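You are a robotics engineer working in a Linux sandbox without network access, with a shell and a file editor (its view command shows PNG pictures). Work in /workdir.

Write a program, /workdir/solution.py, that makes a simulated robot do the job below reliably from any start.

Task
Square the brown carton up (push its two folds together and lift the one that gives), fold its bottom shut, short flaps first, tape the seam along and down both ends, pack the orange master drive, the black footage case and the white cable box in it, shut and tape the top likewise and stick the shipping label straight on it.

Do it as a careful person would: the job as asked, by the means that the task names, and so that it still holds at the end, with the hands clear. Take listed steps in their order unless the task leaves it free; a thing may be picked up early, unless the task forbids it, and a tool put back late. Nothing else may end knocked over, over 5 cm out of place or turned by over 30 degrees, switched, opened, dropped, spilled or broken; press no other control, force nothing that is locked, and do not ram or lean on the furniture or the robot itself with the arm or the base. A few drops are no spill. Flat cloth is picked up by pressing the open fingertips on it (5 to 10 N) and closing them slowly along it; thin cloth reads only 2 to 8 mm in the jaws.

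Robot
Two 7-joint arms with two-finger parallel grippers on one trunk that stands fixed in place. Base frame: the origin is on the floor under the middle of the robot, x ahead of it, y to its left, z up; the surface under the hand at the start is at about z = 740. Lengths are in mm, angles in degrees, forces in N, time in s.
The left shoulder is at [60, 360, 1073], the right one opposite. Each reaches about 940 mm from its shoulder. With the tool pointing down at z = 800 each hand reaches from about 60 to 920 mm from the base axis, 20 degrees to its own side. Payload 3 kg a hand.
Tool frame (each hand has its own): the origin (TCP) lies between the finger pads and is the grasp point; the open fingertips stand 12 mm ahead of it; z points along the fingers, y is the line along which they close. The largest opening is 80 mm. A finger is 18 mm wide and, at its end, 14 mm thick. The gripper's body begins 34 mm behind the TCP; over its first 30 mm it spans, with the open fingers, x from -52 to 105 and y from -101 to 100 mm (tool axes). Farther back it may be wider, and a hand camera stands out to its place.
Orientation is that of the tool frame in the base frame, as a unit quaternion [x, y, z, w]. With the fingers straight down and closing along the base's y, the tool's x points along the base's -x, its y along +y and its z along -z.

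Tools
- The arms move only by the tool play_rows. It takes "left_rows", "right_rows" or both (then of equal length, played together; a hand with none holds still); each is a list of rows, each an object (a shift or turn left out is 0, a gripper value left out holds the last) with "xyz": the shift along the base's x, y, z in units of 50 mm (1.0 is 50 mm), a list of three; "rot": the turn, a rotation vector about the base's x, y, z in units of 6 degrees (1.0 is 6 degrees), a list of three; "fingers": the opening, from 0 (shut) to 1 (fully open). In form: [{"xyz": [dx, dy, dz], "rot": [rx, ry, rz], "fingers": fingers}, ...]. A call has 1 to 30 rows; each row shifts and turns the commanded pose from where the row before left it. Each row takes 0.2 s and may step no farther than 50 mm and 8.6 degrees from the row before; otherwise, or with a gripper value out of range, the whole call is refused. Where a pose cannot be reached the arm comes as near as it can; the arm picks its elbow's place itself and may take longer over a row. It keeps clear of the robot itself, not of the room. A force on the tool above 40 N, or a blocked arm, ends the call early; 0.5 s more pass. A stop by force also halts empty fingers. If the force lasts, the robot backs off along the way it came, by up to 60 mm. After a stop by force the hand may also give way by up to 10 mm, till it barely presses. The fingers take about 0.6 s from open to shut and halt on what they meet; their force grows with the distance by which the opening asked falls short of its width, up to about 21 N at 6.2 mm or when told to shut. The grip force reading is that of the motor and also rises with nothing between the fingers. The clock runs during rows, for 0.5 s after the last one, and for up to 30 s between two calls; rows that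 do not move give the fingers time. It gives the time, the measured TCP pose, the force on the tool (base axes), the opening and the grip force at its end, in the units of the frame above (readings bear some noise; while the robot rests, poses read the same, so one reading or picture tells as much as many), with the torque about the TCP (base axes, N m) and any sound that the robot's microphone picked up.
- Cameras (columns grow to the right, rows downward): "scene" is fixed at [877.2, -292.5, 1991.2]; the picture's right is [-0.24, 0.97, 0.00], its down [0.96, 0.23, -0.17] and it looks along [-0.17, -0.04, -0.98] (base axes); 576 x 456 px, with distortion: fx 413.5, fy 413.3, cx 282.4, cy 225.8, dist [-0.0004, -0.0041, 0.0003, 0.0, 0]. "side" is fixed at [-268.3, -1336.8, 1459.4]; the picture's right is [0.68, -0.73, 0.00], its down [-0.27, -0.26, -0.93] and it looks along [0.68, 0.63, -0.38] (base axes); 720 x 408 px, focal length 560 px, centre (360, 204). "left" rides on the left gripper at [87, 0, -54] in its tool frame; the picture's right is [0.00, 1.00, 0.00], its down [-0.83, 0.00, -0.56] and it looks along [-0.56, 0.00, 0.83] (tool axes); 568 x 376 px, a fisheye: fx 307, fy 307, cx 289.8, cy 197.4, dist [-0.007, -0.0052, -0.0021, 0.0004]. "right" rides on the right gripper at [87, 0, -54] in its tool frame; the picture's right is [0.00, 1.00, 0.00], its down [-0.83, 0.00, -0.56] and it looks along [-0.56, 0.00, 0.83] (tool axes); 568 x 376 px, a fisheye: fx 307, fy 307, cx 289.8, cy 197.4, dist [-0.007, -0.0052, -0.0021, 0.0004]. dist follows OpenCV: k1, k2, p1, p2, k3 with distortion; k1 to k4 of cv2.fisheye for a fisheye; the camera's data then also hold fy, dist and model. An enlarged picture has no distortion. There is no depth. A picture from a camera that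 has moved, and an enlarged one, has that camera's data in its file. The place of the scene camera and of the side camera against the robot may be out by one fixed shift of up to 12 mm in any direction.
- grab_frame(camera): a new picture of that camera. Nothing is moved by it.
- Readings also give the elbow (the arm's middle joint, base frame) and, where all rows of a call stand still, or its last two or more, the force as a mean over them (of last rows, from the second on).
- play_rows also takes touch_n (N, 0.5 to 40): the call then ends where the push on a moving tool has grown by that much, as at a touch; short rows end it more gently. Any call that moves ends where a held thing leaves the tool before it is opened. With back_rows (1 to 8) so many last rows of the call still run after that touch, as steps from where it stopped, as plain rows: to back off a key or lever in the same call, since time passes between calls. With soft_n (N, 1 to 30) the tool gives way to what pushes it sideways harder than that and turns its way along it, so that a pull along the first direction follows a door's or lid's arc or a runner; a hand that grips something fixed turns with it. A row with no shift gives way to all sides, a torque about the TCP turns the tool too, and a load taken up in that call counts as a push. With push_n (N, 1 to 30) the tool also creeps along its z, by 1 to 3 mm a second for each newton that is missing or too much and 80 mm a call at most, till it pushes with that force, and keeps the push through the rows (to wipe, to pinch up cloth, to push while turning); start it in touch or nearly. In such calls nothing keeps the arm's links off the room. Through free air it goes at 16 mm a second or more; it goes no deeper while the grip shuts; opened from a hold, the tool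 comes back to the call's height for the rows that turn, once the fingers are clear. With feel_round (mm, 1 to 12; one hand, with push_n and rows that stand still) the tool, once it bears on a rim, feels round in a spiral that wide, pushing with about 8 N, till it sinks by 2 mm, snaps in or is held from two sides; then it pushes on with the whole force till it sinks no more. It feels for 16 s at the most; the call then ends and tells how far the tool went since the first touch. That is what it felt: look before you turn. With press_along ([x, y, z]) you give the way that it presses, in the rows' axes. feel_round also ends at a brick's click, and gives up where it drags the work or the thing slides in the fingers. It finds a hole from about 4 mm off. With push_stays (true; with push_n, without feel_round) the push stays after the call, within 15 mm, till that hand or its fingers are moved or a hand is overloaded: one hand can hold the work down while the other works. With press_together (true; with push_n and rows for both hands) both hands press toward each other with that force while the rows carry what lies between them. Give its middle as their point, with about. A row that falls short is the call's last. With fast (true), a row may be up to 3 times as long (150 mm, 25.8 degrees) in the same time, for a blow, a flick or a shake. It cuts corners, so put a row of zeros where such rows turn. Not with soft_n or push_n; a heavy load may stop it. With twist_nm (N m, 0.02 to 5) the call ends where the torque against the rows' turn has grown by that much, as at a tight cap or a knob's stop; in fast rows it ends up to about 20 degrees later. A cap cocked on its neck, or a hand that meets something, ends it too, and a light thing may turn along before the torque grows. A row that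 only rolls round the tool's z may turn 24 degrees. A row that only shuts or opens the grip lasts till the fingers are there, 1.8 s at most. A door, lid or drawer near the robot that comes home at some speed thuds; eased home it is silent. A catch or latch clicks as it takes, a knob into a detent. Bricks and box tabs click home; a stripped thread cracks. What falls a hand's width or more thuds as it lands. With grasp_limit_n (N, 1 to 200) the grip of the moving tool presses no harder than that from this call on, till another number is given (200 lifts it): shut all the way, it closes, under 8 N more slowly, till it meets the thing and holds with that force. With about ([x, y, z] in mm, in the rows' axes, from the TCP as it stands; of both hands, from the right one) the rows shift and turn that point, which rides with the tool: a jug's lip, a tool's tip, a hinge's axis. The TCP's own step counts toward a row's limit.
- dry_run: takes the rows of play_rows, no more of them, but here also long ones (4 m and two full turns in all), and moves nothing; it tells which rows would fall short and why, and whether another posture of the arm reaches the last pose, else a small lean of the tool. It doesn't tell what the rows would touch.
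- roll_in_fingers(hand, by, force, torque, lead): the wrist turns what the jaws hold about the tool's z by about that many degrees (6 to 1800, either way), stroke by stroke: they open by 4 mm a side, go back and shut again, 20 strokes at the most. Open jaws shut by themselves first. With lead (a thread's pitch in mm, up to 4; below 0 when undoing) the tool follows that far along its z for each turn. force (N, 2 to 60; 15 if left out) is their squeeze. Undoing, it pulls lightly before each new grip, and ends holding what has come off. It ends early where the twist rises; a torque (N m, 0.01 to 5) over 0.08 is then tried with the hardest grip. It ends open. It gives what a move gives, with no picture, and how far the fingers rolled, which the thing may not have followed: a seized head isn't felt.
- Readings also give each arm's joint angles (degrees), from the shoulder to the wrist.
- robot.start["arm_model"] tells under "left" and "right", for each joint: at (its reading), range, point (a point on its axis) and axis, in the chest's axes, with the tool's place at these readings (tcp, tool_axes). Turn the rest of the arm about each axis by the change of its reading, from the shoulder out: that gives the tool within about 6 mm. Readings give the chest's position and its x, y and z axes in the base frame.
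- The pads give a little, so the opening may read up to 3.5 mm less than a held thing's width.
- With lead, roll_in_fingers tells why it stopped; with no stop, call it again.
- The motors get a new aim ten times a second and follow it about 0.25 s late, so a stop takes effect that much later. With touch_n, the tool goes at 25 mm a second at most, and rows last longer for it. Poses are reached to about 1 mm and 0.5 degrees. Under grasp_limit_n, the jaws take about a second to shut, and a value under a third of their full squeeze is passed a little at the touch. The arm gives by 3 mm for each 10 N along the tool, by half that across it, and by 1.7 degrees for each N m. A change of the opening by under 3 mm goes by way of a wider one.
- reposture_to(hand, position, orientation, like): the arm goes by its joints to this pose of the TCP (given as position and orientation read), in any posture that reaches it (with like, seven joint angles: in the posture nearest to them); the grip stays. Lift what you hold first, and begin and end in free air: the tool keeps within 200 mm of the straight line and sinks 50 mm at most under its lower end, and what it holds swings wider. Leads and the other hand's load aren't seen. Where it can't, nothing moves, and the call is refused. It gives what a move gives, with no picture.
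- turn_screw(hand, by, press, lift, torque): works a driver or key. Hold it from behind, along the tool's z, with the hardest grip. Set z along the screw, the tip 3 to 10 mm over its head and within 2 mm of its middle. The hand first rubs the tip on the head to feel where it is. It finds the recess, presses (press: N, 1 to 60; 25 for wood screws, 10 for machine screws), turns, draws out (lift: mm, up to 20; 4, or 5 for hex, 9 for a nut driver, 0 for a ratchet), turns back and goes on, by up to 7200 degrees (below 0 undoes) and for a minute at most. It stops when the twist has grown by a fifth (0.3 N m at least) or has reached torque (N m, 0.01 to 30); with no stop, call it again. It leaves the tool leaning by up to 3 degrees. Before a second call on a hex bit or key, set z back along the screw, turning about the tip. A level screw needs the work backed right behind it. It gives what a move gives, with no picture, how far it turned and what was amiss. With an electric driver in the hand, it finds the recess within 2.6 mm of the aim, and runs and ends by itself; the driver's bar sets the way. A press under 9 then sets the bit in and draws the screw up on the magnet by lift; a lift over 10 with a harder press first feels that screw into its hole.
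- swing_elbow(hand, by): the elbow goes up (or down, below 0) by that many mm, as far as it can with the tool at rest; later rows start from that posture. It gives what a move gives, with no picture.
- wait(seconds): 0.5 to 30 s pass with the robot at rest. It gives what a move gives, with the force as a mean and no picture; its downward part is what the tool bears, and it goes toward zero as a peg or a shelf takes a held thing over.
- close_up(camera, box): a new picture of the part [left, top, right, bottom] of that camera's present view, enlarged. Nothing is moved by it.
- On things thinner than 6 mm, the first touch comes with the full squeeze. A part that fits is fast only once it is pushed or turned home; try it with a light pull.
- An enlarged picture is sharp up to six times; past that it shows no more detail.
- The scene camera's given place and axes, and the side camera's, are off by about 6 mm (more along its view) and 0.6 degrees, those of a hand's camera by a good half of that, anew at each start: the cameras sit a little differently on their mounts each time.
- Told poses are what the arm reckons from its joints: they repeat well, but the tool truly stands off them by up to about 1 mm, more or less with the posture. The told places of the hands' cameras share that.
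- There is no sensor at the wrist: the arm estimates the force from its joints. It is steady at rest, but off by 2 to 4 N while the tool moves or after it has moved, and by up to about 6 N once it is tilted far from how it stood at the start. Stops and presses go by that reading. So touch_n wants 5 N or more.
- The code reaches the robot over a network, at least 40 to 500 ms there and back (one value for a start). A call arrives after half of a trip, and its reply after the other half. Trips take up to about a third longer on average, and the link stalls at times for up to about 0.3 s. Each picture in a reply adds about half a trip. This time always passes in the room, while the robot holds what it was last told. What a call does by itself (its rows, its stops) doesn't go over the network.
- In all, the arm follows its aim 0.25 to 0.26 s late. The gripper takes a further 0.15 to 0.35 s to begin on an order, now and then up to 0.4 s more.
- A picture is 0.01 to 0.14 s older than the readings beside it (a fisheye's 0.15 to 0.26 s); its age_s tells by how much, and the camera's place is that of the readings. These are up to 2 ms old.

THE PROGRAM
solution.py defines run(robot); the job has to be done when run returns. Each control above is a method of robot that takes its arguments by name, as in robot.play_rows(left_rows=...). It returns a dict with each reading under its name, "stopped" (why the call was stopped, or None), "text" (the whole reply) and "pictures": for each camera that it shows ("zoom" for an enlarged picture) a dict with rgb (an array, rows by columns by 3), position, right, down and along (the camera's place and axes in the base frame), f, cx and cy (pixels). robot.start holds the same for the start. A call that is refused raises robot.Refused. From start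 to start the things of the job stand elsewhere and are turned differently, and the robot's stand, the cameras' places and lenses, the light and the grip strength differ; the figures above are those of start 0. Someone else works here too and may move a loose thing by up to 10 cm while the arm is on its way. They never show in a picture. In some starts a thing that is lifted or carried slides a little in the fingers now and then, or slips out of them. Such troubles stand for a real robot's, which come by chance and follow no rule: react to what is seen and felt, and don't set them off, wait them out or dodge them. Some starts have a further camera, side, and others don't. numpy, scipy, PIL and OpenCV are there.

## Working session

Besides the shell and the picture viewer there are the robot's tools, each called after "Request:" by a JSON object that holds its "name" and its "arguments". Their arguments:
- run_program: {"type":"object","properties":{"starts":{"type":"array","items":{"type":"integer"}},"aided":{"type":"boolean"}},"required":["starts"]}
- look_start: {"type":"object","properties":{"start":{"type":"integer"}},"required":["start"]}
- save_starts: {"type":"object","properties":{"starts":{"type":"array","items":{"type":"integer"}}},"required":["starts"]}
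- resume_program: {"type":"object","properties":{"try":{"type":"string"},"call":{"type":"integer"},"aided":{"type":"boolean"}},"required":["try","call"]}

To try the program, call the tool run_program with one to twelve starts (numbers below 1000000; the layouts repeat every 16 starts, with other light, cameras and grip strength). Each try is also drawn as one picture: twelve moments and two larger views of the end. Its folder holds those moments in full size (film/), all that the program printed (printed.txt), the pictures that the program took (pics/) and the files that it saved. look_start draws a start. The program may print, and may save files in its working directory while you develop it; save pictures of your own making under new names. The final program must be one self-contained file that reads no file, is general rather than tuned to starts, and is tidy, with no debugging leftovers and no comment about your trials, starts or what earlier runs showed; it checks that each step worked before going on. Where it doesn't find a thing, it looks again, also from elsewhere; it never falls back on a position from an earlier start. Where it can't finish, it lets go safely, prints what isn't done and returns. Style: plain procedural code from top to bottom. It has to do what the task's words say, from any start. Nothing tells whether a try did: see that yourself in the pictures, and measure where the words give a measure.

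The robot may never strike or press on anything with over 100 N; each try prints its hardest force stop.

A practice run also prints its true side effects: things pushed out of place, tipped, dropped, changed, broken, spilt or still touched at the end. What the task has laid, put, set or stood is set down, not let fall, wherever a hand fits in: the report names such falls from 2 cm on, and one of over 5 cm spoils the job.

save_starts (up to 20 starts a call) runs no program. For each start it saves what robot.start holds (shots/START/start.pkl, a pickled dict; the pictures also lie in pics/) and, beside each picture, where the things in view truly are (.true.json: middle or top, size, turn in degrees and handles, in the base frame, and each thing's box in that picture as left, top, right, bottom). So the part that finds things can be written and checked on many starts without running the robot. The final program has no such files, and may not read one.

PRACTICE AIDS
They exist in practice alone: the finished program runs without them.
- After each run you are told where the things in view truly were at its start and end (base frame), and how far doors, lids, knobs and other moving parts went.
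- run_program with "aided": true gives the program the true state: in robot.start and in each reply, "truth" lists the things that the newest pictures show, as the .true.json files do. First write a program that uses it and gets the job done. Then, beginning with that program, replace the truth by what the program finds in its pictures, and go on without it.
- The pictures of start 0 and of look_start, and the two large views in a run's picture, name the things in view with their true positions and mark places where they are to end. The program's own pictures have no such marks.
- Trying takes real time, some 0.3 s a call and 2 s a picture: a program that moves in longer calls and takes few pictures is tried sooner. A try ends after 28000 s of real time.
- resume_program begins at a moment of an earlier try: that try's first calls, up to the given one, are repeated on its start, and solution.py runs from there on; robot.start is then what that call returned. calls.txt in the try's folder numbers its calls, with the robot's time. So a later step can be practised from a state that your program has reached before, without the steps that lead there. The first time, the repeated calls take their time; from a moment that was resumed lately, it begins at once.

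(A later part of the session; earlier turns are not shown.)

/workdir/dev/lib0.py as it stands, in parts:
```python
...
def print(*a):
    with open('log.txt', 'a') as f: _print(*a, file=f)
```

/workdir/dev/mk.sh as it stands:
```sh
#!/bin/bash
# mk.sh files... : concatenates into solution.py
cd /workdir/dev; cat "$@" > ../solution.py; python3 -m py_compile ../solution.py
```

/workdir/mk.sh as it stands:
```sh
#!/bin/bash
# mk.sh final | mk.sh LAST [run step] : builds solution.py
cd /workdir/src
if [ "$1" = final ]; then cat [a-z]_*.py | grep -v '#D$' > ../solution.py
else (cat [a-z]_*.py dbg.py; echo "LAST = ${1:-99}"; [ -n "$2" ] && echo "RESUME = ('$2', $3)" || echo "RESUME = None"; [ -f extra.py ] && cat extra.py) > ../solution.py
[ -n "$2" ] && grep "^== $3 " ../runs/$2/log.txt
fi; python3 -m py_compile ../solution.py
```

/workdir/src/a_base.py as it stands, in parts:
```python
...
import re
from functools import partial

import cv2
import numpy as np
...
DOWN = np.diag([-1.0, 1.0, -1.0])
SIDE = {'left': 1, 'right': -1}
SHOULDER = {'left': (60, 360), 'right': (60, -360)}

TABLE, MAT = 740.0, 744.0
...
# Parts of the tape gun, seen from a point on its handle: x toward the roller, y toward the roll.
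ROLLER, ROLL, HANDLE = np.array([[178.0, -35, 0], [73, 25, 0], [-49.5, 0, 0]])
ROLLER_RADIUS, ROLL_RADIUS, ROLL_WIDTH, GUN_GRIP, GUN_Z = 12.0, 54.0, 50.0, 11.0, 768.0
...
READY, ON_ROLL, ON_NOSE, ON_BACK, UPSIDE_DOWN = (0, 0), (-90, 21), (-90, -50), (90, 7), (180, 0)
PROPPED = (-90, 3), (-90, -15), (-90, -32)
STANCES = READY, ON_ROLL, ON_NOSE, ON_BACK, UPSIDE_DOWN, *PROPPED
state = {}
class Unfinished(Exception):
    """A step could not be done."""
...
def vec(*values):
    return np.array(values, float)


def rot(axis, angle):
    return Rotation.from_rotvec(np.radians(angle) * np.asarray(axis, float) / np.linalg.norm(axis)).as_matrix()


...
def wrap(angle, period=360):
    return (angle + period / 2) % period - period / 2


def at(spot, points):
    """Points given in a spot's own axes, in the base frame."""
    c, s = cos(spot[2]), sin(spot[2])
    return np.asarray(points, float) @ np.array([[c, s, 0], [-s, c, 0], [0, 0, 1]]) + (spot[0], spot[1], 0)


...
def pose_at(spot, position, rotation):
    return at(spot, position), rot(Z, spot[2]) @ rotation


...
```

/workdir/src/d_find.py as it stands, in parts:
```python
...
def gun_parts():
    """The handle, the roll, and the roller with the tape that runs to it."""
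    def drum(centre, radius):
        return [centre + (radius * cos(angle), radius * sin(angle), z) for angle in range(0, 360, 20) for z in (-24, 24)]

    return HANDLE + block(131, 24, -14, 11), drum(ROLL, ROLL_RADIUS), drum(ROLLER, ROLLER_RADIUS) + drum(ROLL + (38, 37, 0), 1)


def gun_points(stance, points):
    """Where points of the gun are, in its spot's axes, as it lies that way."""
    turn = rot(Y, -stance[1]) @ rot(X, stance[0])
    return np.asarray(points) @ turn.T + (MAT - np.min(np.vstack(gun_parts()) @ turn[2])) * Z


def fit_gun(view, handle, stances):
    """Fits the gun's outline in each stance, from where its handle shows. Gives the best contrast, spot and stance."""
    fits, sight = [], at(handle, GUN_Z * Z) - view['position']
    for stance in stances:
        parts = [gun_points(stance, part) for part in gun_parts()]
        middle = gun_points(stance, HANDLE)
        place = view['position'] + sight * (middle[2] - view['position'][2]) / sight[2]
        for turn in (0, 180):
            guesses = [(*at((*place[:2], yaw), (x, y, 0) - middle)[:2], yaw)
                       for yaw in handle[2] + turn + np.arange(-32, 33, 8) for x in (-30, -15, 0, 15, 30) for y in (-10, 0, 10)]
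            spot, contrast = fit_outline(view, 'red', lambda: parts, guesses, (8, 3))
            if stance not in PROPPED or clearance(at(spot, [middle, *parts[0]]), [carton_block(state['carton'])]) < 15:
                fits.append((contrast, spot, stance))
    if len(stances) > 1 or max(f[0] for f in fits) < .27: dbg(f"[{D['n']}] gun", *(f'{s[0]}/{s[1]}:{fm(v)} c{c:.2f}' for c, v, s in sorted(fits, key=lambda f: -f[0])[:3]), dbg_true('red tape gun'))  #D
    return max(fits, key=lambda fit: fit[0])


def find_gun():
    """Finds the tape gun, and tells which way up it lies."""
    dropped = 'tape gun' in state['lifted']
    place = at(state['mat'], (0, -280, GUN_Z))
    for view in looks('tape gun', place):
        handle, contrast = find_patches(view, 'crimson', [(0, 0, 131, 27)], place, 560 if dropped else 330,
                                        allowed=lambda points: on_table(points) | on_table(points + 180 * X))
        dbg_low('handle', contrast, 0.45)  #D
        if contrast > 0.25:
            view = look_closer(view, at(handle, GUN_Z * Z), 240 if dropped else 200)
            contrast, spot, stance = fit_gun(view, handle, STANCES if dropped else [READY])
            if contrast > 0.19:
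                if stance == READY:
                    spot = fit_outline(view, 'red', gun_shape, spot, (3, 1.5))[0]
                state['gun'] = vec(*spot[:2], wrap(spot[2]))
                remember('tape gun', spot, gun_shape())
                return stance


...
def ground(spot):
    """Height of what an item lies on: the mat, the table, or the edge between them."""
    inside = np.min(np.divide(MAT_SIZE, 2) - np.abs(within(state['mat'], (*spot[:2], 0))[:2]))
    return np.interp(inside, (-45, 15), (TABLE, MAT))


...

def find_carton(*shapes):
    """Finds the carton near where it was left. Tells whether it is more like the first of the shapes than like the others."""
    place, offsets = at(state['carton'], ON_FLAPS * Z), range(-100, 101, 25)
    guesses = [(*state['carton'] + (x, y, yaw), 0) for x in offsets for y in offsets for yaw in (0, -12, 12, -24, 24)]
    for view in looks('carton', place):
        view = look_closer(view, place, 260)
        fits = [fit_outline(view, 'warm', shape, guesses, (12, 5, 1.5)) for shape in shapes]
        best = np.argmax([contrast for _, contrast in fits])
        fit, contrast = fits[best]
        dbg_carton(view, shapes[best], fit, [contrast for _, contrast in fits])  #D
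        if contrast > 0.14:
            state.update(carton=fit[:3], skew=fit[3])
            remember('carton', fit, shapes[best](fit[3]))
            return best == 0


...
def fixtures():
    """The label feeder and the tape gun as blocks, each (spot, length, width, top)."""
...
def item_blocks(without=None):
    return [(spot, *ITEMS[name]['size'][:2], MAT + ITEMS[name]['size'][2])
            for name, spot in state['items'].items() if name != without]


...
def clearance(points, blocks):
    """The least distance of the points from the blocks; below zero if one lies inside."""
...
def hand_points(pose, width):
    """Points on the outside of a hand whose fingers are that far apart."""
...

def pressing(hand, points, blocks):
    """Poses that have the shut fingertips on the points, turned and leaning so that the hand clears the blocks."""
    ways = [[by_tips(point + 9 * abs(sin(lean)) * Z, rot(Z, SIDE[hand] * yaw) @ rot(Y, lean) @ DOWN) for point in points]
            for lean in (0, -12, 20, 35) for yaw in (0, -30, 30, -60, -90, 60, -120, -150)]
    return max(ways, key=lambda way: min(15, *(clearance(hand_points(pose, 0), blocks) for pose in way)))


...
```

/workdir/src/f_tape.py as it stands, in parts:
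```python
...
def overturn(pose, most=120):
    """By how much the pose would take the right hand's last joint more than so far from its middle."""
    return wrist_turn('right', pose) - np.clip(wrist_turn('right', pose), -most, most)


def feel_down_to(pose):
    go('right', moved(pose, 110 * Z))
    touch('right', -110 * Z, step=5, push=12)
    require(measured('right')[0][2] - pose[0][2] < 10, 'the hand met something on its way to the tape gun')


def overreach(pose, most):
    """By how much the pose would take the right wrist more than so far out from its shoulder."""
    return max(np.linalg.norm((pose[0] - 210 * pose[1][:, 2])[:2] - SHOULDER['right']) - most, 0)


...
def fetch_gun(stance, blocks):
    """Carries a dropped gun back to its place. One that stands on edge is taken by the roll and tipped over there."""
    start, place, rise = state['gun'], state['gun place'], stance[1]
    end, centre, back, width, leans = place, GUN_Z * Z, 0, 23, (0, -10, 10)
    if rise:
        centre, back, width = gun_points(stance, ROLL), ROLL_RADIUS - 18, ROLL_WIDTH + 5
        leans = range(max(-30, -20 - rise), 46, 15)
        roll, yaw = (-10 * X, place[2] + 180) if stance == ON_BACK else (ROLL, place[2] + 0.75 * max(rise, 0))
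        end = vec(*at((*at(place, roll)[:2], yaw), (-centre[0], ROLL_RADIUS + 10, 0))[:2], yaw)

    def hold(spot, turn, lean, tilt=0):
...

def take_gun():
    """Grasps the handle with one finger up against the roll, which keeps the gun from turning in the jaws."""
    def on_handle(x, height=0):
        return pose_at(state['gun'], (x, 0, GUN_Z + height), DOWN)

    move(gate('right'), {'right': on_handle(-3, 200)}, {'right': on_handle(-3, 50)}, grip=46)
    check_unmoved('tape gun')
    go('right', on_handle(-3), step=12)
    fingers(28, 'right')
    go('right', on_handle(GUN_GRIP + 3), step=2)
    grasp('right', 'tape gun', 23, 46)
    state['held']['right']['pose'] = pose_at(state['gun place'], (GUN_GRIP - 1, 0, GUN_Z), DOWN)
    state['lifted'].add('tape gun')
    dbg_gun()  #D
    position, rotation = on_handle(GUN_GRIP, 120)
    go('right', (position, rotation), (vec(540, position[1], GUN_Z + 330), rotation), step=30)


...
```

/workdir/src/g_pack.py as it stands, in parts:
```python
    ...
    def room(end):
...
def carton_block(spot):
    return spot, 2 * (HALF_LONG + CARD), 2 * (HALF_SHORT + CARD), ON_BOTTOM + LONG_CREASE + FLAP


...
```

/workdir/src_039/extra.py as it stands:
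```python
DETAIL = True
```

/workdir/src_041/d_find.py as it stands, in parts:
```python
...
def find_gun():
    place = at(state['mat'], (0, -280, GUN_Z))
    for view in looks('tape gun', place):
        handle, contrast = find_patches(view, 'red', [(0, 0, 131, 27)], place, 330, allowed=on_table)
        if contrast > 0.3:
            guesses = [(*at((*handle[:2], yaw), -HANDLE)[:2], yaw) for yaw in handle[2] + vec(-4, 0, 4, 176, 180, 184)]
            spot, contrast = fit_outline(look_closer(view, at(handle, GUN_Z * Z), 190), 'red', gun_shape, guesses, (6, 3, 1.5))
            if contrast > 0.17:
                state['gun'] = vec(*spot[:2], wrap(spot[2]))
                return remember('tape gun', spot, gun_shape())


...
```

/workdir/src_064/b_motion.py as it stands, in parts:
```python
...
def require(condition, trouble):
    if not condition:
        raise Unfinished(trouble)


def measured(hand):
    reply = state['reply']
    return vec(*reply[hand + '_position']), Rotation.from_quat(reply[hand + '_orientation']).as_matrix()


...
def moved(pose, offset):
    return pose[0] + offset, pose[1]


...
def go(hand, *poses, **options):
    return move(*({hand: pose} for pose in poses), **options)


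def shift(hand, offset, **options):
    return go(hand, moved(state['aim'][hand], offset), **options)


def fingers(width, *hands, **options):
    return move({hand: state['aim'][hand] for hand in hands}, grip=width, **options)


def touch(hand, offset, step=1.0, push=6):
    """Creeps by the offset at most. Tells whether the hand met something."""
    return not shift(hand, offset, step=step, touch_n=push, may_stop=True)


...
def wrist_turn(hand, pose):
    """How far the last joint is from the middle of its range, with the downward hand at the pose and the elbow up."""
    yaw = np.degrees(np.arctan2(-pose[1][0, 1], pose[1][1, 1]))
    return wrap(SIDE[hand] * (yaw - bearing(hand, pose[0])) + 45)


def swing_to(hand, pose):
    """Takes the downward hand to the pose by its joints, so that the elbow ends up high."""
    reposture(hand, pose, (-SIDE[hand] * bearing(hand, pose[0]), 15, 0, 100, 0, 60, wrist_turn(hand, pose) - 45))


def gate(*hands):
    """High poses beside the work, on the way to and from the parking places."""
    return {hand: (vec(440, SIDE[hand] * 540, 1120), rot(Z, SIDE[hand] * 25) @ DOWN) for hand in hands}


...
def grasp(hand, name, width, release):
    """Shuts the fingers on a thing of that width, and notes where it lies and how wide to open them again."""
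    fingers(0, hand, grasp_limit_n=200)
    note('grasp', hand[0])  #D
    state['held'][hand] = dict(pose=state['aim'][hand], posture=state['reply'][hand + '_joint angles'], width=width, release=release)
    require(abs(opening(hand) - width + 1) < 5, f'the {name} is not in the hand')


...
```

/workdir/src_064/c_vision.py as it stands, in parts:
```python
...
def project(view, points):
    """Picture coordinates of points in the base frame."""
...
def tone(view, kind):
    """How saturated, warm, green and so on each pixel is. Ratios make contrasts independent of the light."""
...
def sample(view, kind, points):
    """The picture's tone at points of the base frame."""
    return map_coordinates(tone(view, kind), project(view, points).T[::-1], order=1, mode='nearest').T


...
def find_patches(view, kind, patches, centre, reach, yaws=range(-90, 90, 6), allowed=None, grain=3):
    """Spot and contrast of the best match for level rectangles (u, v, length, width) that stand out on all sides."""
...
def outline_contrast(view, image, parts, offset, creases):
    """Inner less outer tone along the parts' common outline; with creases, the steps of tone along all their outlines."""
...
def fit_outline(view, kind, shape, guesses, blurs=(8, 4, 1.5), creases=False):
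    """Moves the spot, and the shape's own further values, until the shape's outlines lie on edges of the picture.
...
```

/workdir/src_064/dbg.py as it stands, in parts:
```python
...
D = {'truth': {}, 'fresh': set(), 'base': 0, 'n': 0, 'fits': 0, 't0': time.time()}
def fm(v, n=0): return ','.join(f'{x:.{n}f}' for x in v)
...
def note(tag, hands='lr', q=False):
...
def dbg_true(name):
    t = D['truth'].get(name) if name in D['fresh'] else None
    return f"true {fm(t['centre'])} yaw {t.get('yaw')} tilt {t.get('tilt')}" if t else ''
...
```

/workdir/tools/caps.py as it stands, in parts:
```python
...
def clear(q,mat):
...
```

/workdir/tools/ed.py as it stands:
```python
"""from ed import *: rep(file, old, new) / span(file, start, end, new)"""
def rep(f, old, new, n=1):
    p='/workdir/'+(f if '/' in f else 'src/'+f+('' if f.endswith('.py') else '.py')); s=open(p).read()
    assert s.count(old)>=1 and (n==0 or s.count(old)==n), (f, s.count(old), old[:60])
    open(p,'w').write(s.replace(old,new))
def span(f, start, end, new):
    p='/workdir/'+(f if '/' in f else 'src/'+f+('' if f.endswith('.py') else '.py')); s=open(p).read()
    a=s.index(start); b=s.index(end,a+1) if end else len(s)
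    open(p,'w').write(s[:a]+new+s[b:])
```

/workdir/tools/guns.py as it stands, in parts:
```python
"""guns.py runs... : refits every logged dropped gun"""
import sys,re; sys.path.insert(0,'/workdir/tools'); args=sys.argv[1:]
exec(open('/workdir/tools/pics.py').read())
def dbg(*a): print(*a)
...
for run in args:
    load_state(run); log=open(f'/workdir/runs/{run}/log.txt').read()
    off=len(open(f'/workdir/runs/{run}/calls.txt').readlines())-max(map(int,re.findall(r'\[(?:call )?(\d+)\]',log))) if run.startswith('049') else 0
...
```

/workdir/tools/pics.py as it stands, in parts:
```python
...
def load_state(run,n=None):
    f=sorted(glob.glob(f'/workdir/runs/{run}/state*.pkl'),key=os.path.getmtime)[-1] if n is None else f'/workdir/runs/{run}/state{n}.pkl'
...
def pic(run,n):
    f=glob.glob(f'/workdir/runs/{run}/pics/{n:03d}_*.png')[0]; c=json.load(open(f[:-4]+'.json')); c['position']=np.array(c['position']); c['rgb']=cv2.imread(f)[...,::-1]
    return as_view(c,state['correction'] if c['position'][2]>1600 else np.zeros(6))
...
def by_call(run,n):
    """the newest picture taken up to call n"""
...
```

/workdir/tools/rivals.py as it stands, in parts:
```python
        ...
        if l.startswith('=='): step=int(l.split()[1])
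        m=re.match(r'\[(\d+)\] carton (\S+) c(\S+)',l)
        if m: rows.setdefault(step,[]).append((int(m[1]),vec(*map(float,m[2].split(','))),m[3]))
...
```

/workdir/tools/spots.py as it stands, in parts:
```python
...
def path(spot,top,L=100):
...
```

View /workdir/pics/m.png

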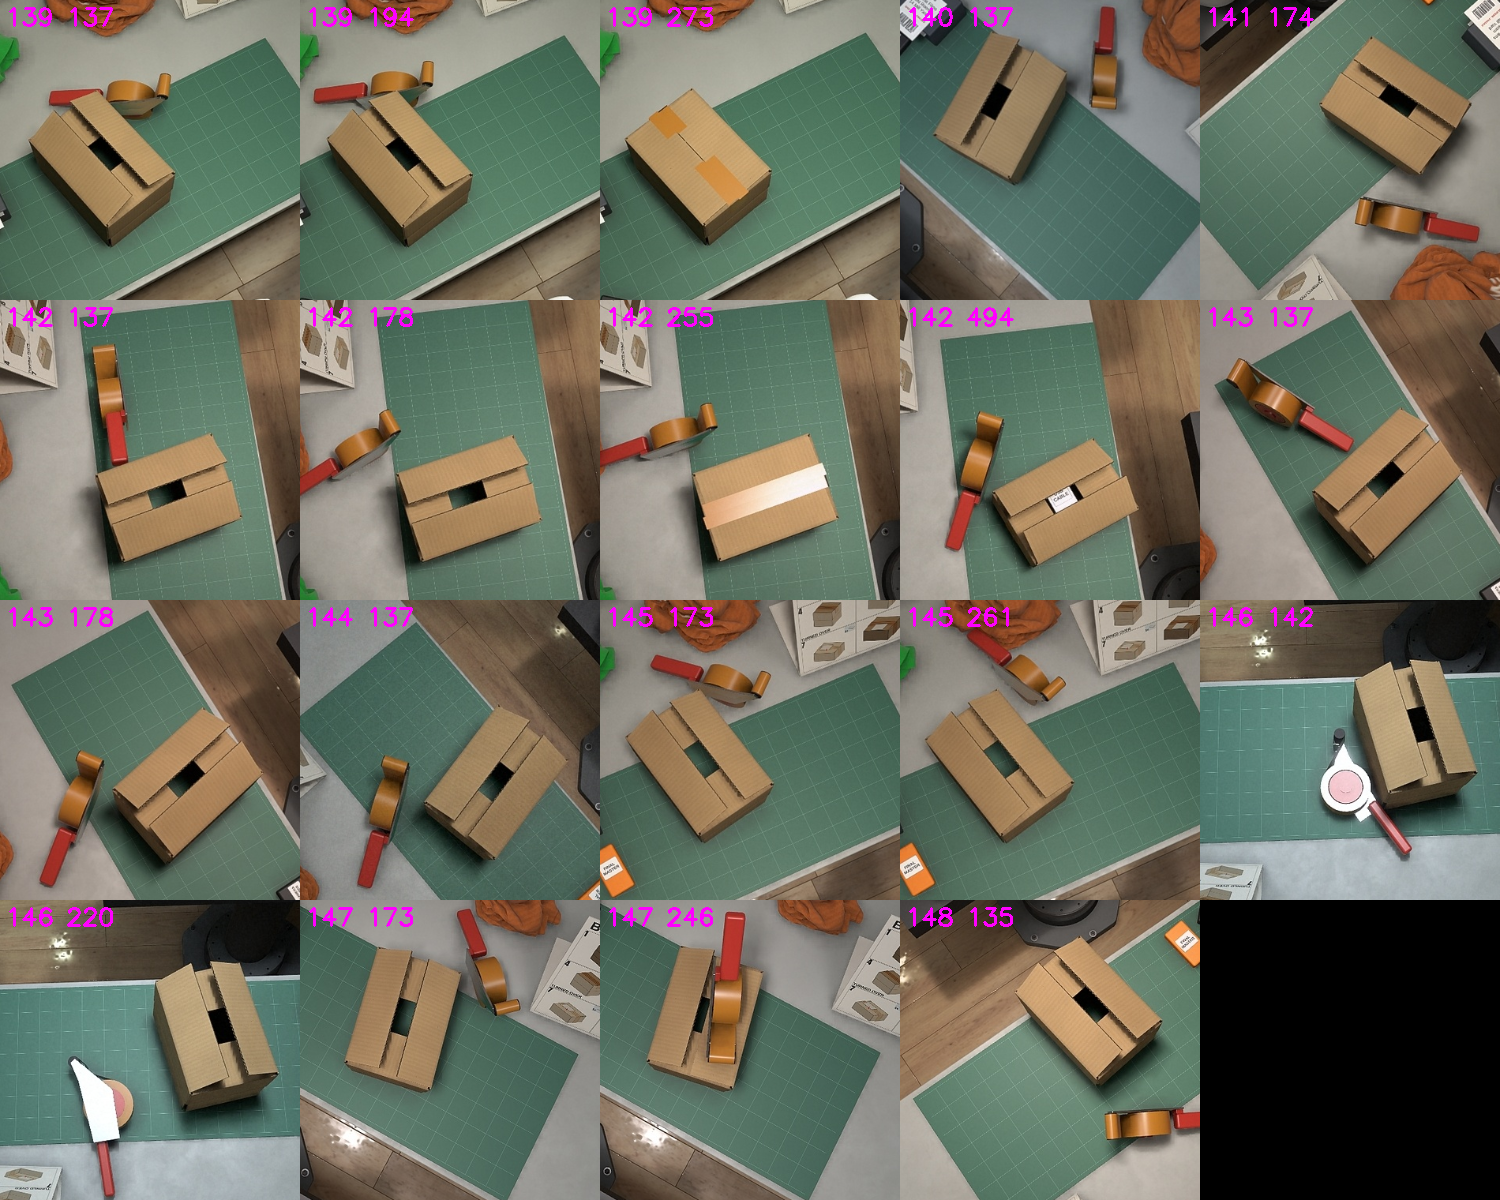

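```bash
cd /workdir && PYTHONPATH=tools:$PYTHONPATH python3 - <<'E'
from ed import *
import shutil
shutil.copy('src_064/g_pack.py','src/g_pack.py')
span('d_find','\n\ndef pressing',None,'')
rep('d_find','''def gun_points(stance, points):
    """Where points of the gun are, in its spot's axes, as it lies that way."""
    turn = rot(Y, -stance[1]) @ rot(X, stance[0])
    return np.asarray(points) @ turn.T + (MAT - np.min(np.vstack(gun_parts()) @ turn[2])) * Z
''','''def gun_axes(stance):
    return rot(Y, -stance[1]) @ rot(X, stance[0])


def gun_points(stance, points):
    """Where points of the gun are, in its spot's axes, as it lies that way."""
    return np.asarray(points) @ gun_axes(stance).T + (MAT - np.min(np.vstack(gun_parts()) @ gun_axes(stance)[2])) * Z
''')
rep('a_base',"SHOULDER = {'left': (60, 360), 'right': (60, -360)}","SHOULDER, SHOULDER_Z = {'left': (60, 360), 'right': (60, -360)}, 1073")
span('f_tape','def feel_down_to','def take_gun','''def overreach(pose):
    """By how much the pose is too far out for the right arm."""
    x, y, z = (vec(*SHOULDER['right'], SHOULDER_Z) - pose[0]) @ pose[1]
    return max(np.hypot(np.hypot(x, y) - 88, z + 210) - 690, 0)


def aloft(pose):
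    """A pose within reach, above this one, that has the gun clear of the carton's flaps."""
    high = vec(*pose[0][:2], pose[0][2] + 265), pose[1]
    return moved(high, -1.3 * overreach(high) * X)


def gun_grips(stance):
    """Grips that keep the hand's body off the gun: point and rotation in the gun's axes, width, and whether it can be lifted so."""
    for turn in range(0, 360, 45):
        for lean in range(-45, 46, 15) if stance[1] else (0,) if turn % 180 else (-10, 0, 10):
            rotation = gun_axes(stance).T @ rot(Y, lean) @ rot(Z, turn) @ DOWN
            places = [(ROLL + 40 * Z, 23, False)] if stance == READY and not lean else []
            if turn % 180 == 0 and stance[1]:
                places += [(ROLL - 36 * rotation[:, 2], 55, True), (ROLLER, 55, False), (HANDLE, 26, False)]
            elif turn % 180 == 0:
                places += [(0 * X, 23, True), (2 * HANDLE, 23, False)]
            for point, width, lifts in places:
                x, _, z = ((np.vstack(gun_parts()) - point) @ rotation).T
                if not np.any((z < -32 - 0.13 * np.abs(x)) & (x > -55) & (x < 115)):
                    yield point, rotation, width, lifts


def on_gun(spot, stance, grip):
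    return pose_at(spot, gun_points(stance, grip[0]) + (ground(spot) - MAT) * Z, gun_axes(stance) @ grip[1])


def tow_gun():
    """Pulls the pinched gun off the carton and toward its place."""
    away, home = state['gun'] - state['carton'], state['gun place'] - state['gun']
    shift('right', vec(*away[:2], 0) * 20 / np.linalg.norm(away[:2]), step=8)
    shift('right', vec(*home[:2], 0) * min(1, 150 / np.linalg.norm(home[:2])), step=12)


def carry_gun(stance, goal, grip):
    """Lifts the gun and sets it down at its place in the goal stance, as nearly as the arm allows."""
    level, place = (stance[0], 0), state['gun place']
    end = vec(*at(place, 35 * (goal != stance) * Y)[:2], place[2] + 180 * (stance == ON_BACK))
    end[2] += overturn(on_gun(end, level, grip))
    end[0] -= 1.3 * overreach(on_gun(end, goal, grip))
    last = on_gun(end, goal, grip)
    go('right', moved(state['aim']['right'], 130 * Z), aloft(state['aim']['right']), step=25)
    swing_to('right', aloft(on_gun(end, level, grip)))
    go('right', moved(last, 150 * Z), moved(last, 20 * Z), step=25, turn=6)
    touch('right', -20 * Z, step=1.5)


def fetch_gun(stance, goal):
    """Takes a dropped gun where the hand has most room. Carries it to its place if that grip bears it, else tows it."""
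    blocks = fixtures()[:2] + item_blocks() + [carton_block(state['carton'])]

    def merit(grip):
        pose, home = on_gun(state['gun'], stance, grip), on_gun(state['gun place'], stance, grip)
        return (min(clearance(hand_points(pose, grip[2] + 25), blocks), 14) - overreach(moved(pose, 130 * Z)) / 2
                - abs(overturn(pose, 150)) - 5 * (1 + pose[1][2, 2]) - (abs(overturn(home)) / 20 if grip[3] else 8))

    grip = max(gun_grips(stance), key=merit)
    first, (_, _, width, lifts) = on_gun(state['gun'], stance, grip), grip
    dbg('fetch', stance, goal, fm(grip[0]), 'z' + fm(first[1][:, 2], 1), f"turn {wrist_turn('right', first):.0f}", round(merit(grip)))  #D
    require(merit(grip) > -20, 'the hand cannot get at the tape gun')
    move(gate('right'), step=49, grip=width + 25)
    swing_to('right', aloft(first))
    go('right', moved(first, 130 * Z), step=25)
    touch('right', -130 * Z, step=5, push=12)
    require(measured('right')[0][2] - first[0][2] < 10, 'the hand met something on its way to the tape gun')
    if lifts:
        grasp('right', 'tape gun', width, width + 25)
        carry_gun(stance, goal, grip)
        del state['held']['right']
    else:
        fingers(0, 'right')
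        tow_gun()
    note('set', 'r', q=True)  #D
    fingers(width + 25, 'right')
    shift('right', -45 * state['aim']['right'][1][:, 2], step=5)
    go('right', aloft(state['aim']['right']), may_stop=True)


def ready_gun(shapes):
    """Finds the carton and the tape gun. A dropped gun is laid back as it lay: stood on edge if upturned, and then tipped over."""
    for _ in range(8):
        find_carton(*shapes)
        stance = find_gun()
        if 'tape gun' not in state['lifted']:
            state['gun place'] = state['gun']
        offset = state['gun'] - state['gun place']
        in_place = np.linalg.norm(offset[:2]) < 25 and abs(wrap(offset[2])) < 10
        if stance == READY and in_place:
            return state['lifted'].discard('tape gun')
        fetch_gun(stance, (stance[0] / 2, 0) if stance[1] else ON_NOSE if in_place else stance)
    raise Unfinished('the tape gun could not be laid ready')


''')
rep('f_tape','''    find_carton(*shapes)
    ready_gun()
''','''    ready_gun(shapes)
''')
E
cat > tools/drops.py <<'E'
"""drops.py runs...: refits each logged dropped gun, compares with the truth, plans the fetch"""
import sys,re; sys.path.insert(0,'/workdir/tools'); args=sys.argv[1:]
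exec(open('/workdir/tools/pics.py').read())
said=[]
def dbg(*a): said.append(' '.join(map(str,a)))
def dbg_fit(*a): pass
class Stop(Exception): pass
def move(*a,**k): raise Stop
ims=[]
for run in args:
    load_state(run); log=open(f'/workdir/runs/{run}/log.txt').read(); state['gun place']=state['gun']; seen=[]
    for m in re.finditer(r'\[(\d+)\] gun \S+:(\S+) c\S+ \S+ c\S+ \S+ c',log):
        n=int(m[1]); old=vec(*map(float,m[2].split(',')))
        if any(np.abs(old-s)[:2].max()<30 for s in seen) or np.abs(old-state['gun place'])[:2].max()<55: continue
        seen.append(old); state['carton']=vec(*map(float,re.findall(r'\] carton (\S+)',log[:m.start()])[-1].split(',')[:3]))
        v=by_call(run,n); D['n']=f'{run[-3:]} {n}'
        c=v['position']+v['axes']@((v['rgb'].shape[1]/2-v['cx'])/v['f'],(v['rgb'].shape[0]/2-v['cy'])/v['f'],1); d=c-v['position']; c=v['position']+d*(GUN_Z-v['position'][2])/d[2]
        h,_=find_patches(v,'crimson',[(0,0,131,27)],c,150); said.clear()
        _,spot,st=fit_gun(v,h,STANCES); im=np.ascontiguousarray(v['rgb'][...,::-1]); state['gun']=spot
        try: fetch_gun(st,st)
        except (Stop,Unfinished) as e: print(re.sub(r'(c\S+ \S+?):\S+ (\S+) (\S+?):\S+',r'\1 \2 \3',said[0]),'|',said[-1].split(')')[-1],e)
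        for p in gun_parts(): cv2.polylines(im,[cv2.convexHull(project(v,at(spot,gun_points(st,p))).astype(np.int32))],True,(255,255,0),2)
        cv2.putText(im,f'{D["n"]} {st[0]} {st[1]}',(5,40),0,1.4,(255,0,255),3); ims.append(cv2.resize(im,(280,228)))
while len(ims)%5: ims.append(ims[0]*0)
cv2.imwrite('/workdir/pics/m.png',np.vstack([np.hstack(ims[i:i+5]) for i in range(0,len(ims),5)]))
E
PYTHONPATH=tools:$PYTHONPATH python3 - <<'E'
from ed import *
rep('d_find','''            if stance not in PROPPED or clearance(at(spot, [middle, *parts[0]]), [carton_block(state['carton'])]) < 15:
                fits.append((contrast, spot, stance))
''','''            if stance not in PROPPED or clearance(at(spot, [middle, *parts[0]]), [carton_block(state['carton'])]) < 15:
                fits.append(((2 * contrast + outline_contrast(view, crimson, [at(spot, parts[0])], 4, False)) / 3, spot, stance))
''')
rep('d_find','''    fits, sight = [], at(handle, GUN_Z * Z) - view['position']
''','''    fits, sight, crimson = [], at(handle, GUN_Z * Z) - view['position'], cv2.GaussianBlur(tone(view, 'crimson'), (0, 0), 3)
''')
E
./mk.sh 10; (python3 tools/drops.py 063_start123 064_start138 064_start136 $(cd runs; ls -d 065_*) 2>&1 | cut -c1-150)
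```

```text
[123 140] gun 0/0:519,-742,24 c0.36 -90/21 c0.32 90/7 c0.26  |  0,0,0 z0.0,0.0,-1.0 turn -19 14 
[123 422] gun -90/-32:583,-424,-17 c0.29 -90/-15 c0.26 -90/-50 c0.25  |  72,-11,0 z-0.5,0.1,-0.9 turn 54 13 
[138 421] gun -90/21:616,-504,214 c0.37 90/7 c0.34 -90/-50 c0.29  |  67,-11,0 z-0.4,-0.3,-0.9 turn -9 11 
[138 438] gun 0/0:511,-465,-26 c0.31 -90/21 c0.26 -90/3 c0.25  |  73,25,40 z0.0,0.0,-1.0 turn -76 6 
[136 447] gun -90/21:627,-491,209 c0.39 180/0 c0.33 -90/21 c0.27  |  67,-11,0 z-0.4,-0.2,-0.9 turn -2 11 
[136 464] gun 0/0:505,-482,-39 c0.36 90/7 c0.27 -90/21 c0.26  |  0,0,0 z-0.1,0.1,-1.0 turn 69 12 
[139 140] gun -90/21:764,-344,234 c0.28 -90/-32 c0.22 180/0 c0.21  |  178,-35,0 z-0.0,-0.0,-1.0 turn -19 6 
[139 197] gun -90/21:809,-279,239 c0.32 180/0 c0.26 -90/21 c0.26  |  178,-35,0 z0.3,0.4,-0.9 turn -18 5 
[140 140] gun -90/21:854,-330,216 c0.31 -90/-50 c0.26 90/7 c0.24  |  178,-35,0 z0.6,0.4,-0.7 turn 4 -4 
[141 177] gun -90/-50:809,-378,219 c0.32 -90/21 c0.30 90/7 c0.23  |  178,-35,0 z0.0,0.0,-1.0 turn -4 6 
[142 140] gun -90/-32:669,-452,270 c0.33 -90/-50 c0.29 -90/-15 c0.27  |  54,-6,0 z-0.0,-0.0,-1.0 turn 122 14 
[142 181] gun -90/21:856,-391,200 c0.31 90/7 c0.26 180/0 c0.25  |  178,-35,0 z0.7,0.2,-0.7 turn 18 2 
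[142 258] gun -90/21:819,-433,186 c0.32 -90/21 c0.25 90/7 c0.25  |  77,-11,0 z-0.3,-0.0,-1.0 turn -147 14 
[142 497] gun -90/21:700,-352,244 c0.38 90/7 c0.34 -90/-50 c0.28  |  178,-35,0 z-0.0,-0.0,-1.0 turn 148 6 
[143 140] gun -90/21:642,-501,-58 c0.37 90/7 c0.32 -90/-32 c0.29  |  86,-9,0 z0.0,-0.0,-1.0 turn 84 14 
[143 181] gun -90/21:843,-319,215 c0.34 90/7 c0.30 -90/-50 c0.28  |  77,-11,0 z-0.2,-0.2,-1.0 turn -170 -11 
[144 140] gun -90/21:841,-347,213 c0.36 -90/-50 c0.30 90/7 c0.30  |  178,-35,0 z0.6,0.4,-0.7 turn 6 -4 
[145 176] gun -90/21:806,-350,221 c0.33 -90/-50 c0.25 -90/-32 c0.25  |  178,-35,0 z-0.0,-0.0,-1.0 turn -5 6 
[145 276] gun -90/21:831,-380,200 c0.31 90/7 c0.22 90/7 c0.22  |  77,-11,0 z-0.2,-0.1,-1.0 turn -158 -8 
[146 145] gun 0/0:721,-342,215 c0.27 -90/21 c0.24 180/0 c0.24  |  73,25,40 z0.0,0.0,-1.0 turn -84 -2 
[146 155] gun 0/0:762,-402,215 c0.28 -90/21 c0.25 90/7 c0.24  |  73,25,40 z0.0,0.0,-1.0 turn 136 6 
[146 165] gun 0/0:804,-464,215 c0.29 -90/21 c0.26 90/7 c0.26  |  0,0,0 z0.0,0.0,-1.0 turn 2 11 
[146 223] gun 180/0:781,-503,188 c0.27 90/7 c0.24 -90/21 c0.24  |  0,0,0 z0.0,0.0,-1.0 turn 26 11 
[147 176] gun -90/21:822,-339,222 c0.33 -90/-50 c0.28 -90/21 c0.23  |  178,-35,0 z0.2,0.2,-1.0 turn -5 6 
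[147 208] gun 0/0:486,-596,13 c0.34 -90/21 c0.30 90/7 c0.26  |  0,0,0 z0.0,0.0,-1.0 turn 3 14 
[147 249] gun -90/-50:718,-256,19 c0.24 -90/21 c0.21 -90/-50 c0.20  |  52,-4,0 z-0.2,-0.1,-1.0 turn -144 3 
[148 138] gun -90/-50:896,-252,238 c0.32 -90/21 c0.29 90/7 c0.24  |  61,-9,0 z0.3,0.4,-0.9 turn -8 9 
[148 168] gun -90/21:918,-214,242 c0.29 -90/-50 c0.28 90/7 c0.22  |  178,-35,0 z0.1,0.2,-1.0 turn -16 1 
[148 199] gun -90/21:963,-167,235 c0.28 -90/-50 c0.26 90/7 c0.21  |  178,-35,0 z0.3,0.4,-0.9 turn -5 5 
```

View /workdir/pics/m.png

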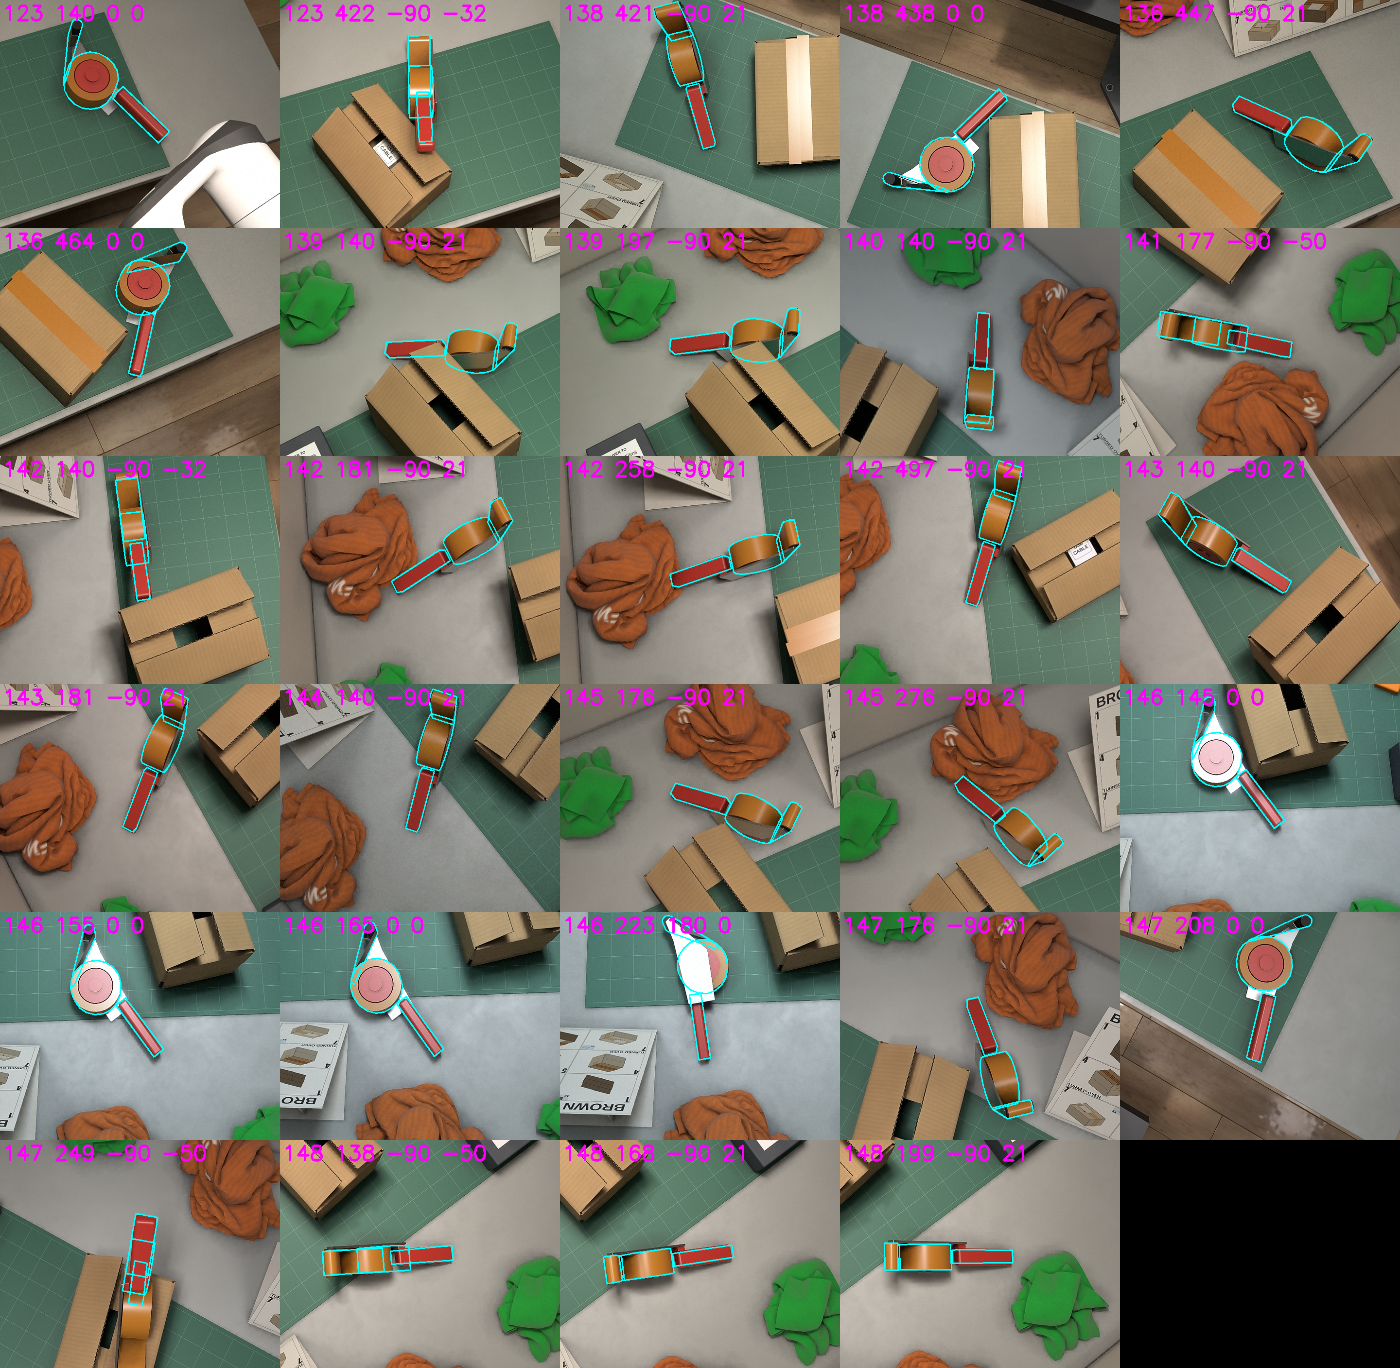

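```bash
cd /workdir && PYTHONPATH=tools:$PYTHONPATH python3 - <<'E'
from ed import *
rep('a_base','from functools import partial\n','from functools import partial\nfrom itertools import product\n')
span('f_tape','def gun_grips','def on_gun','''def gun_grips(stance):
    """Grips that keep the hand's body off the gun: point and rotation in its axes, width, and whether the grip bears it."""
    for turn, lean, tilt in product(range(0, 360, 45), range(-45, 46, 15), (-12, 0, 12)):
        rotation = gun_axes(stance).T @ rot(X, tilt) @ rot(Y, lean) @ rot(Z, turn) @ DOWN
        places = [(KNOB, 23, False)] if stance == READY and lean == tilt == 0 else []
        if turn % 180 == 0 and stance[1]:
            places += [(ROLL - 36 * rotation[:, 2], 55, True), (ROLLER, 55, False), (HANDLE, 26, False)]
        elif turn % 180 == 0:
            places += [(0 * X, 23, True), (2 * HANDLE, 23, False)]
        for point, width, bears in places:
            x, _, z = ((np.vstack(gun_parts()) - point) @ rotation).T
            if not np.any((z < -32 - 0.13 * np.abs(x)) & (x > -55) & (x < 115)):
                yield point, rotation, width, bears


''')
rep('f_tape','width, lifts) =','width, bears) =');rep('f_tape','    if lifts:','    if bears:')
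rep('f_tape',"5 * (1 + pose[1][2, 2])","8 * np.hypot(*pose[1][:2, 2])")
rep('f_tape',"item_blocks() + [carton_block(state['carton'])]","item_blocks() + [carton_block(state['carton']), (state['mat'], 2000, 2000, MAT - 8)]")
rep('a_base',"ROLLER, ROLL, HANDLE = np.array([[178.0, -35, 0], [73, 25, 0], [-49.5, 0, 0]])","ROLLER, ROLL, KNOB, HANDLE = np.array([[178.0, -35, 0], [73, 25, 0], [73, 25, 40], [-49.5, 0, 0]])")
span('d_find','def fit_gun','def find_gun','''def fit_gun(view, handle, stances):
    """Fits the gun's outline in each stance, from where its handle shows. Gives the best contrast, spot and stance."""
    def merit(fit):
        redness = sample(view, 'crimson', at(fit[1], gun_points(fit[2], HANDLE + np.outer(range(-60, 61, 4), X))))
        return fit[0] * np.mean(redness > np.median(redness) / 2)

    fits, sight = [], at(handle, GUN_Z * Z) - view['position']
    for stance, turn in product(stances, (0, 180)):
        parts, middle = [gun_points(stance, part) for part in gun_parts()], gun_points(stance, HANDLE)
        place = view['position'] + sight * (middle[2] - view['position'][2]) / sight[2]
        guesses = [(*at((*place[:2], yaw), (x, y, 0) - middle)[:2], yaw)
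                   for yaw in handle[2] + turn + np.arange(-32, 33, 8) for x in range(-30, 31, 15) for y in (-10, 0, 10)]
        spot, contrast = fit_outline(view, 'red', lambda: parts, guesses, (8, 3))
        if stance not in PROPPED or clearance(at(spot, [middle, *parts[0]]), [carton_block(state['carton'])]) < 15:
            fits.append((contrast, spot, stance))
    if len(stances) > 1 or max(f[0] for f in fits) < .25: dbg(f"[{D['n']}] gun", *(f'{s[0]}/{s[1]}:{fm(v)} c{merit((c, v, s)):.2f}' for c, v, s in sorted(fits, key=merit)[:-4:-1]), dbg_true('red tape gun'))  #D
    return max(fits, key=merit)


''')
rep('d_find','if contrast > 0.19:','if contrast > 0.17:')
E
./mk.sh 10; (python3 tools/drops.py 063_start123 064_start138 064_start136 $(cd runs; ls -d 065_*) 2>&1 | cut -c1-150); sed -n '/FORCED 16/,$p' runs/065_start139/log.txt | sed -n '/ held /,/FORCED/p' | cut -c1-170
```

```text
[123 140] gun 0/0:519,-742,24 c0.32 -90/21 c0.26 90/7 c0.17  |  0,0,0 z0.0,0.0,-1.0 turn -19 14 
[123 422] gun -90/-32:583,-424,-17 c0.26 -90/-50 c0.22 -90/-15 c0.21  |  72,-11,0 z-0.5,0.1,-0.9 turn 54 10 
[138 421] gun -90/21:616,-504,214 c0.33 90/7 c0.28 -90/-50 c0.23  |  67,-11,0 z-0.4,-0.3,-0.9 turn -9 8 
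[138 438] gun 0/0:511,-465,-26 c0.26 -90/21 c0.20 -90/3 c0.19  |  73,25,40 z0.0,0.0,-1.0 turn -76 6 
[136 447] gun -90/21:627,-491,209 c0.35 180/0 c0.26 90/7 c0.22  |  67,-11,0 z-0.4,-0.2,-0.9 turn -2 8 
[136 464] gun 0/0:505,-482,-39 c0.33 90/7 c0.21 -90/21 c0.18  |  0,0,0 z-0.2,0.2,-1.0 turn 69 12 
[139 140] gun -90/21:764,-344,234 c0.16 -90/-32 c0.11 -90/-50 c0.10  |  178,-35,0 z-0.0,-0.0,-1.0 turn -19 6 
[139 197] gun -90/21:809,-279,239 c0.27 -90/21 c0.19 180/0 c0.19  |  178,-35,0 z-0.0,0.3,-0.9 turn -18 3 
[140 140] gun -90/21:854,-330,216 c0.28 -90/-50 c0.19 90/7 c0.18  |  178,-35,0 z0.1,0.3,-0.9 turn 4 3 
[141 177] gun -90/-50:809,-378,219 c0.28 -90/21 c0.27 90/7 c0.17  |  46,2,7 z-0.1,0.2,-1.0 turn 3 10 
[142 140] gun -90/-32:669,-452,270 c0.30 -90/-50 c0.24 -90/-15 c0.22  |  54,-6,0 z-0.0,-0.0,-1.0 turn 122 14 
[142 181] gun -90/21:856,-391,200 c0.27 90/7 c0.20 180/0 c0.18  |  178,-35,0 z-0.1,0.2,-1.0 turn 18 4 
[142 258] gun -90/21:819,-433,186 c0.28 90/7 c0.19 180/0 c0.18  |  86,-8,7 z-0.0,0.2,-1.0 turn -148 12 
[142 497] gun -90/21:700,-352,244 c0.37 90/7 c0.31 -90/-50 c0.23  |  178,-35,0 z-0.0,-0.0,-1.0 turn 148 6 
[143 140] gun -90/21:642,-501,-58 c0.34 90/7 c0.27 -90/-32 c0.23  |  86,-9,0 z0.0,-0.0,-1.0 turn 84 14 
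[143 181] gun -90/21:843,-319,215 c0.30 90/7 c0.25 -90/-50 c0.22  |  178,-35,0 z-0.1,0.2,-1.0 turn 5 -2 
[144 140] gun -90/21:841,-347,213 c0.34 90/7 c0.26 -90/-50 c0.26  |  178,-35,0 z0.1,0.3,-0.9 turn 6 3 
[145 176] gun -90/21:806,-350,221 c0.29 -90/-50 c0.18 -90/-32 c0.18  |  178,-35,0 z-0.0,-0.0,-1.0 turn -5 6 
[145 276] gun -90/21:831,-380,200 c0.26 -90/-50 c0.14 90/7 c0.13  |  178,-35,0 z-0.1,0.2,-1.0 turn 19 1 
[146 145] gun 0/0:721,-342,215 c0.20 -90/21 c0.17 -90/3 c0.16  |  -99,0,0 z-0.1,0.2,-1.0 turn 16 -1 
[146 155] gun 0/0:762,-402,215 c0.23 -90/21 c0.18 90/7 c0.17  |  73,25,40 z0.0,0.0,-1.0 turn 136 6 
[146 165] gun 0/0:804,-464,215 c0.24 -90/21 c0.20 90/7 c0.19  |  0,0,0 z0.0,0.0,-1.0 turn 2 11 
[146 223] gun 180/0:781,-503,188 c0.21 90/7 c0.17 -90/21 c0.16  |  0,0,0 z0.0,0.0,-1.0 turn 26 11 
[147 176] gun -90/21:822,-339,222 c0.29 -90/-50 c0.22 -90/21 c0.15  |  178,-35,0 z-0.1,0.2,-1.0 turn -5 4 
[147 208] gun 0/0:486,-596,13 c0.29 -90/21 c0.23 -90/-50 c0.19  |  0,0,0 z0.0,0.0,-1.0 turn 3 14 
[147 249] gun -90/-50:718,-256,19 c0.26 -90/-50 c0.20 -90/21 c0.19  |  53,-4,-7 z-0.3,0.1,-0.9 turn -145 2 
[148 138] gun -90/-50:896,-252,238 c0.29 -90/21 c0.26 90/7 c0.17  |  53,-4,-7 z0.3,0.1,-0.9 turn -7 7 
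[148 168] gun -90/21:918,-214,242 c0.26 -90/-50 c0.25 90/7 c0.15  |  178,-35,0 z0.2,-0.1,-1.0 turn -16 0 
[148 199] gun -90/21:963,-167,235 c0.25 -90/-50 c0.20 90/7 c0.13  |  178,-35,0 z0.3,0.1,-0.9 turn -5 3 
[234] held |l 510,-277,948 d1,-0,8 F3,2,12 o75 q49,39,9,88,-40,33,61 bb90 fb90 lb90 rb92 
   [238-239] SHIFTED red tape gun by 4,0,0 to 560,-652,773 yaw 11.0 tilt 0
[240] grasp |r 537,-677,769 F-2,2,1 o22 bb90 fb90 lb90 rb92 
[246] pressed 22 |l 507,-278,948 d-2,-1,8 F-2,1,10 o76 q49,39,9,88,-40,33,61 |r 728,-242,1062 e2.1 F8,4,-1 o24 q-25,45,24,80,66,97,60 bb90 fb90 lb90 rb92 rip1
[249] free |r 637,-260,1105 F3,2,-0 o22 bb90 fb90 lb90 rb92 rip2
[251] mid |r 595,-270,1119 d-1,-2,6 F5,1,7 o22 bb90 fb90 lb90 rb92 rip5
[253] side |l 566,-192,948 d-0,0,8 F0,3,11 o76 q12,42,40,96,-19,29,-25 |r 595,-270,1119 d-1,-2,6 e0.9 F4,-1,7 o22 q-36,19,25,111,68,104,38 bb90 fb90 lb90 rb92 rip5
   [254] extra {'heard': 'snap, rip, rip, rip'}
[255] top reach 170.9 |r 467,-297,1119 d1,-3,3 e0.8 F3,2,7 o22 q-42,0,20,133,66,113,29 bb90 fb90 lb90 rb92 rip9
[257] near |l 566,-192,948 d0,-0,8 F-0,1,11 o76 q12,42,40,96,-19,29,-25 |r 269,-338,930 d0,-3,2 F2,2,0 o22 q-45,9,7,158,41,99,-91 bb90 fb90 lb90 rb92 rip9
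[258] down 4 36 rip |r 277,-336,928 d8,-2,2 F-4,-0,0 o22 bb90 fb90 lb90 rb92 rip10
[259] down 4 36 rip, rip |r 279,-336,892 d10,-1,2 F-1,2,2 o22 bb90 fb90 lb90 rb92 rip12
heard rrrrrsnaprrrrrrr
[261] cut 45 wall -12.6 |r 357,-316,1034 e0.9 F-4,0,-1 o22 bb90 fb90 lb90 rb92 
   [262] extra {'heard': 'snap'}
[262] cut 38 wall -12.6 |r 376,-312,1044 e1.2 F-5,-0,0 o22 bb90 fb90 lb90 rb92 
   [264] extra {'heard': 'thud'}
[264] FORCED 6/13 |r 474,-415,1137 F1,3,4 o48 bb90 fb90 lb90 rb92 
```

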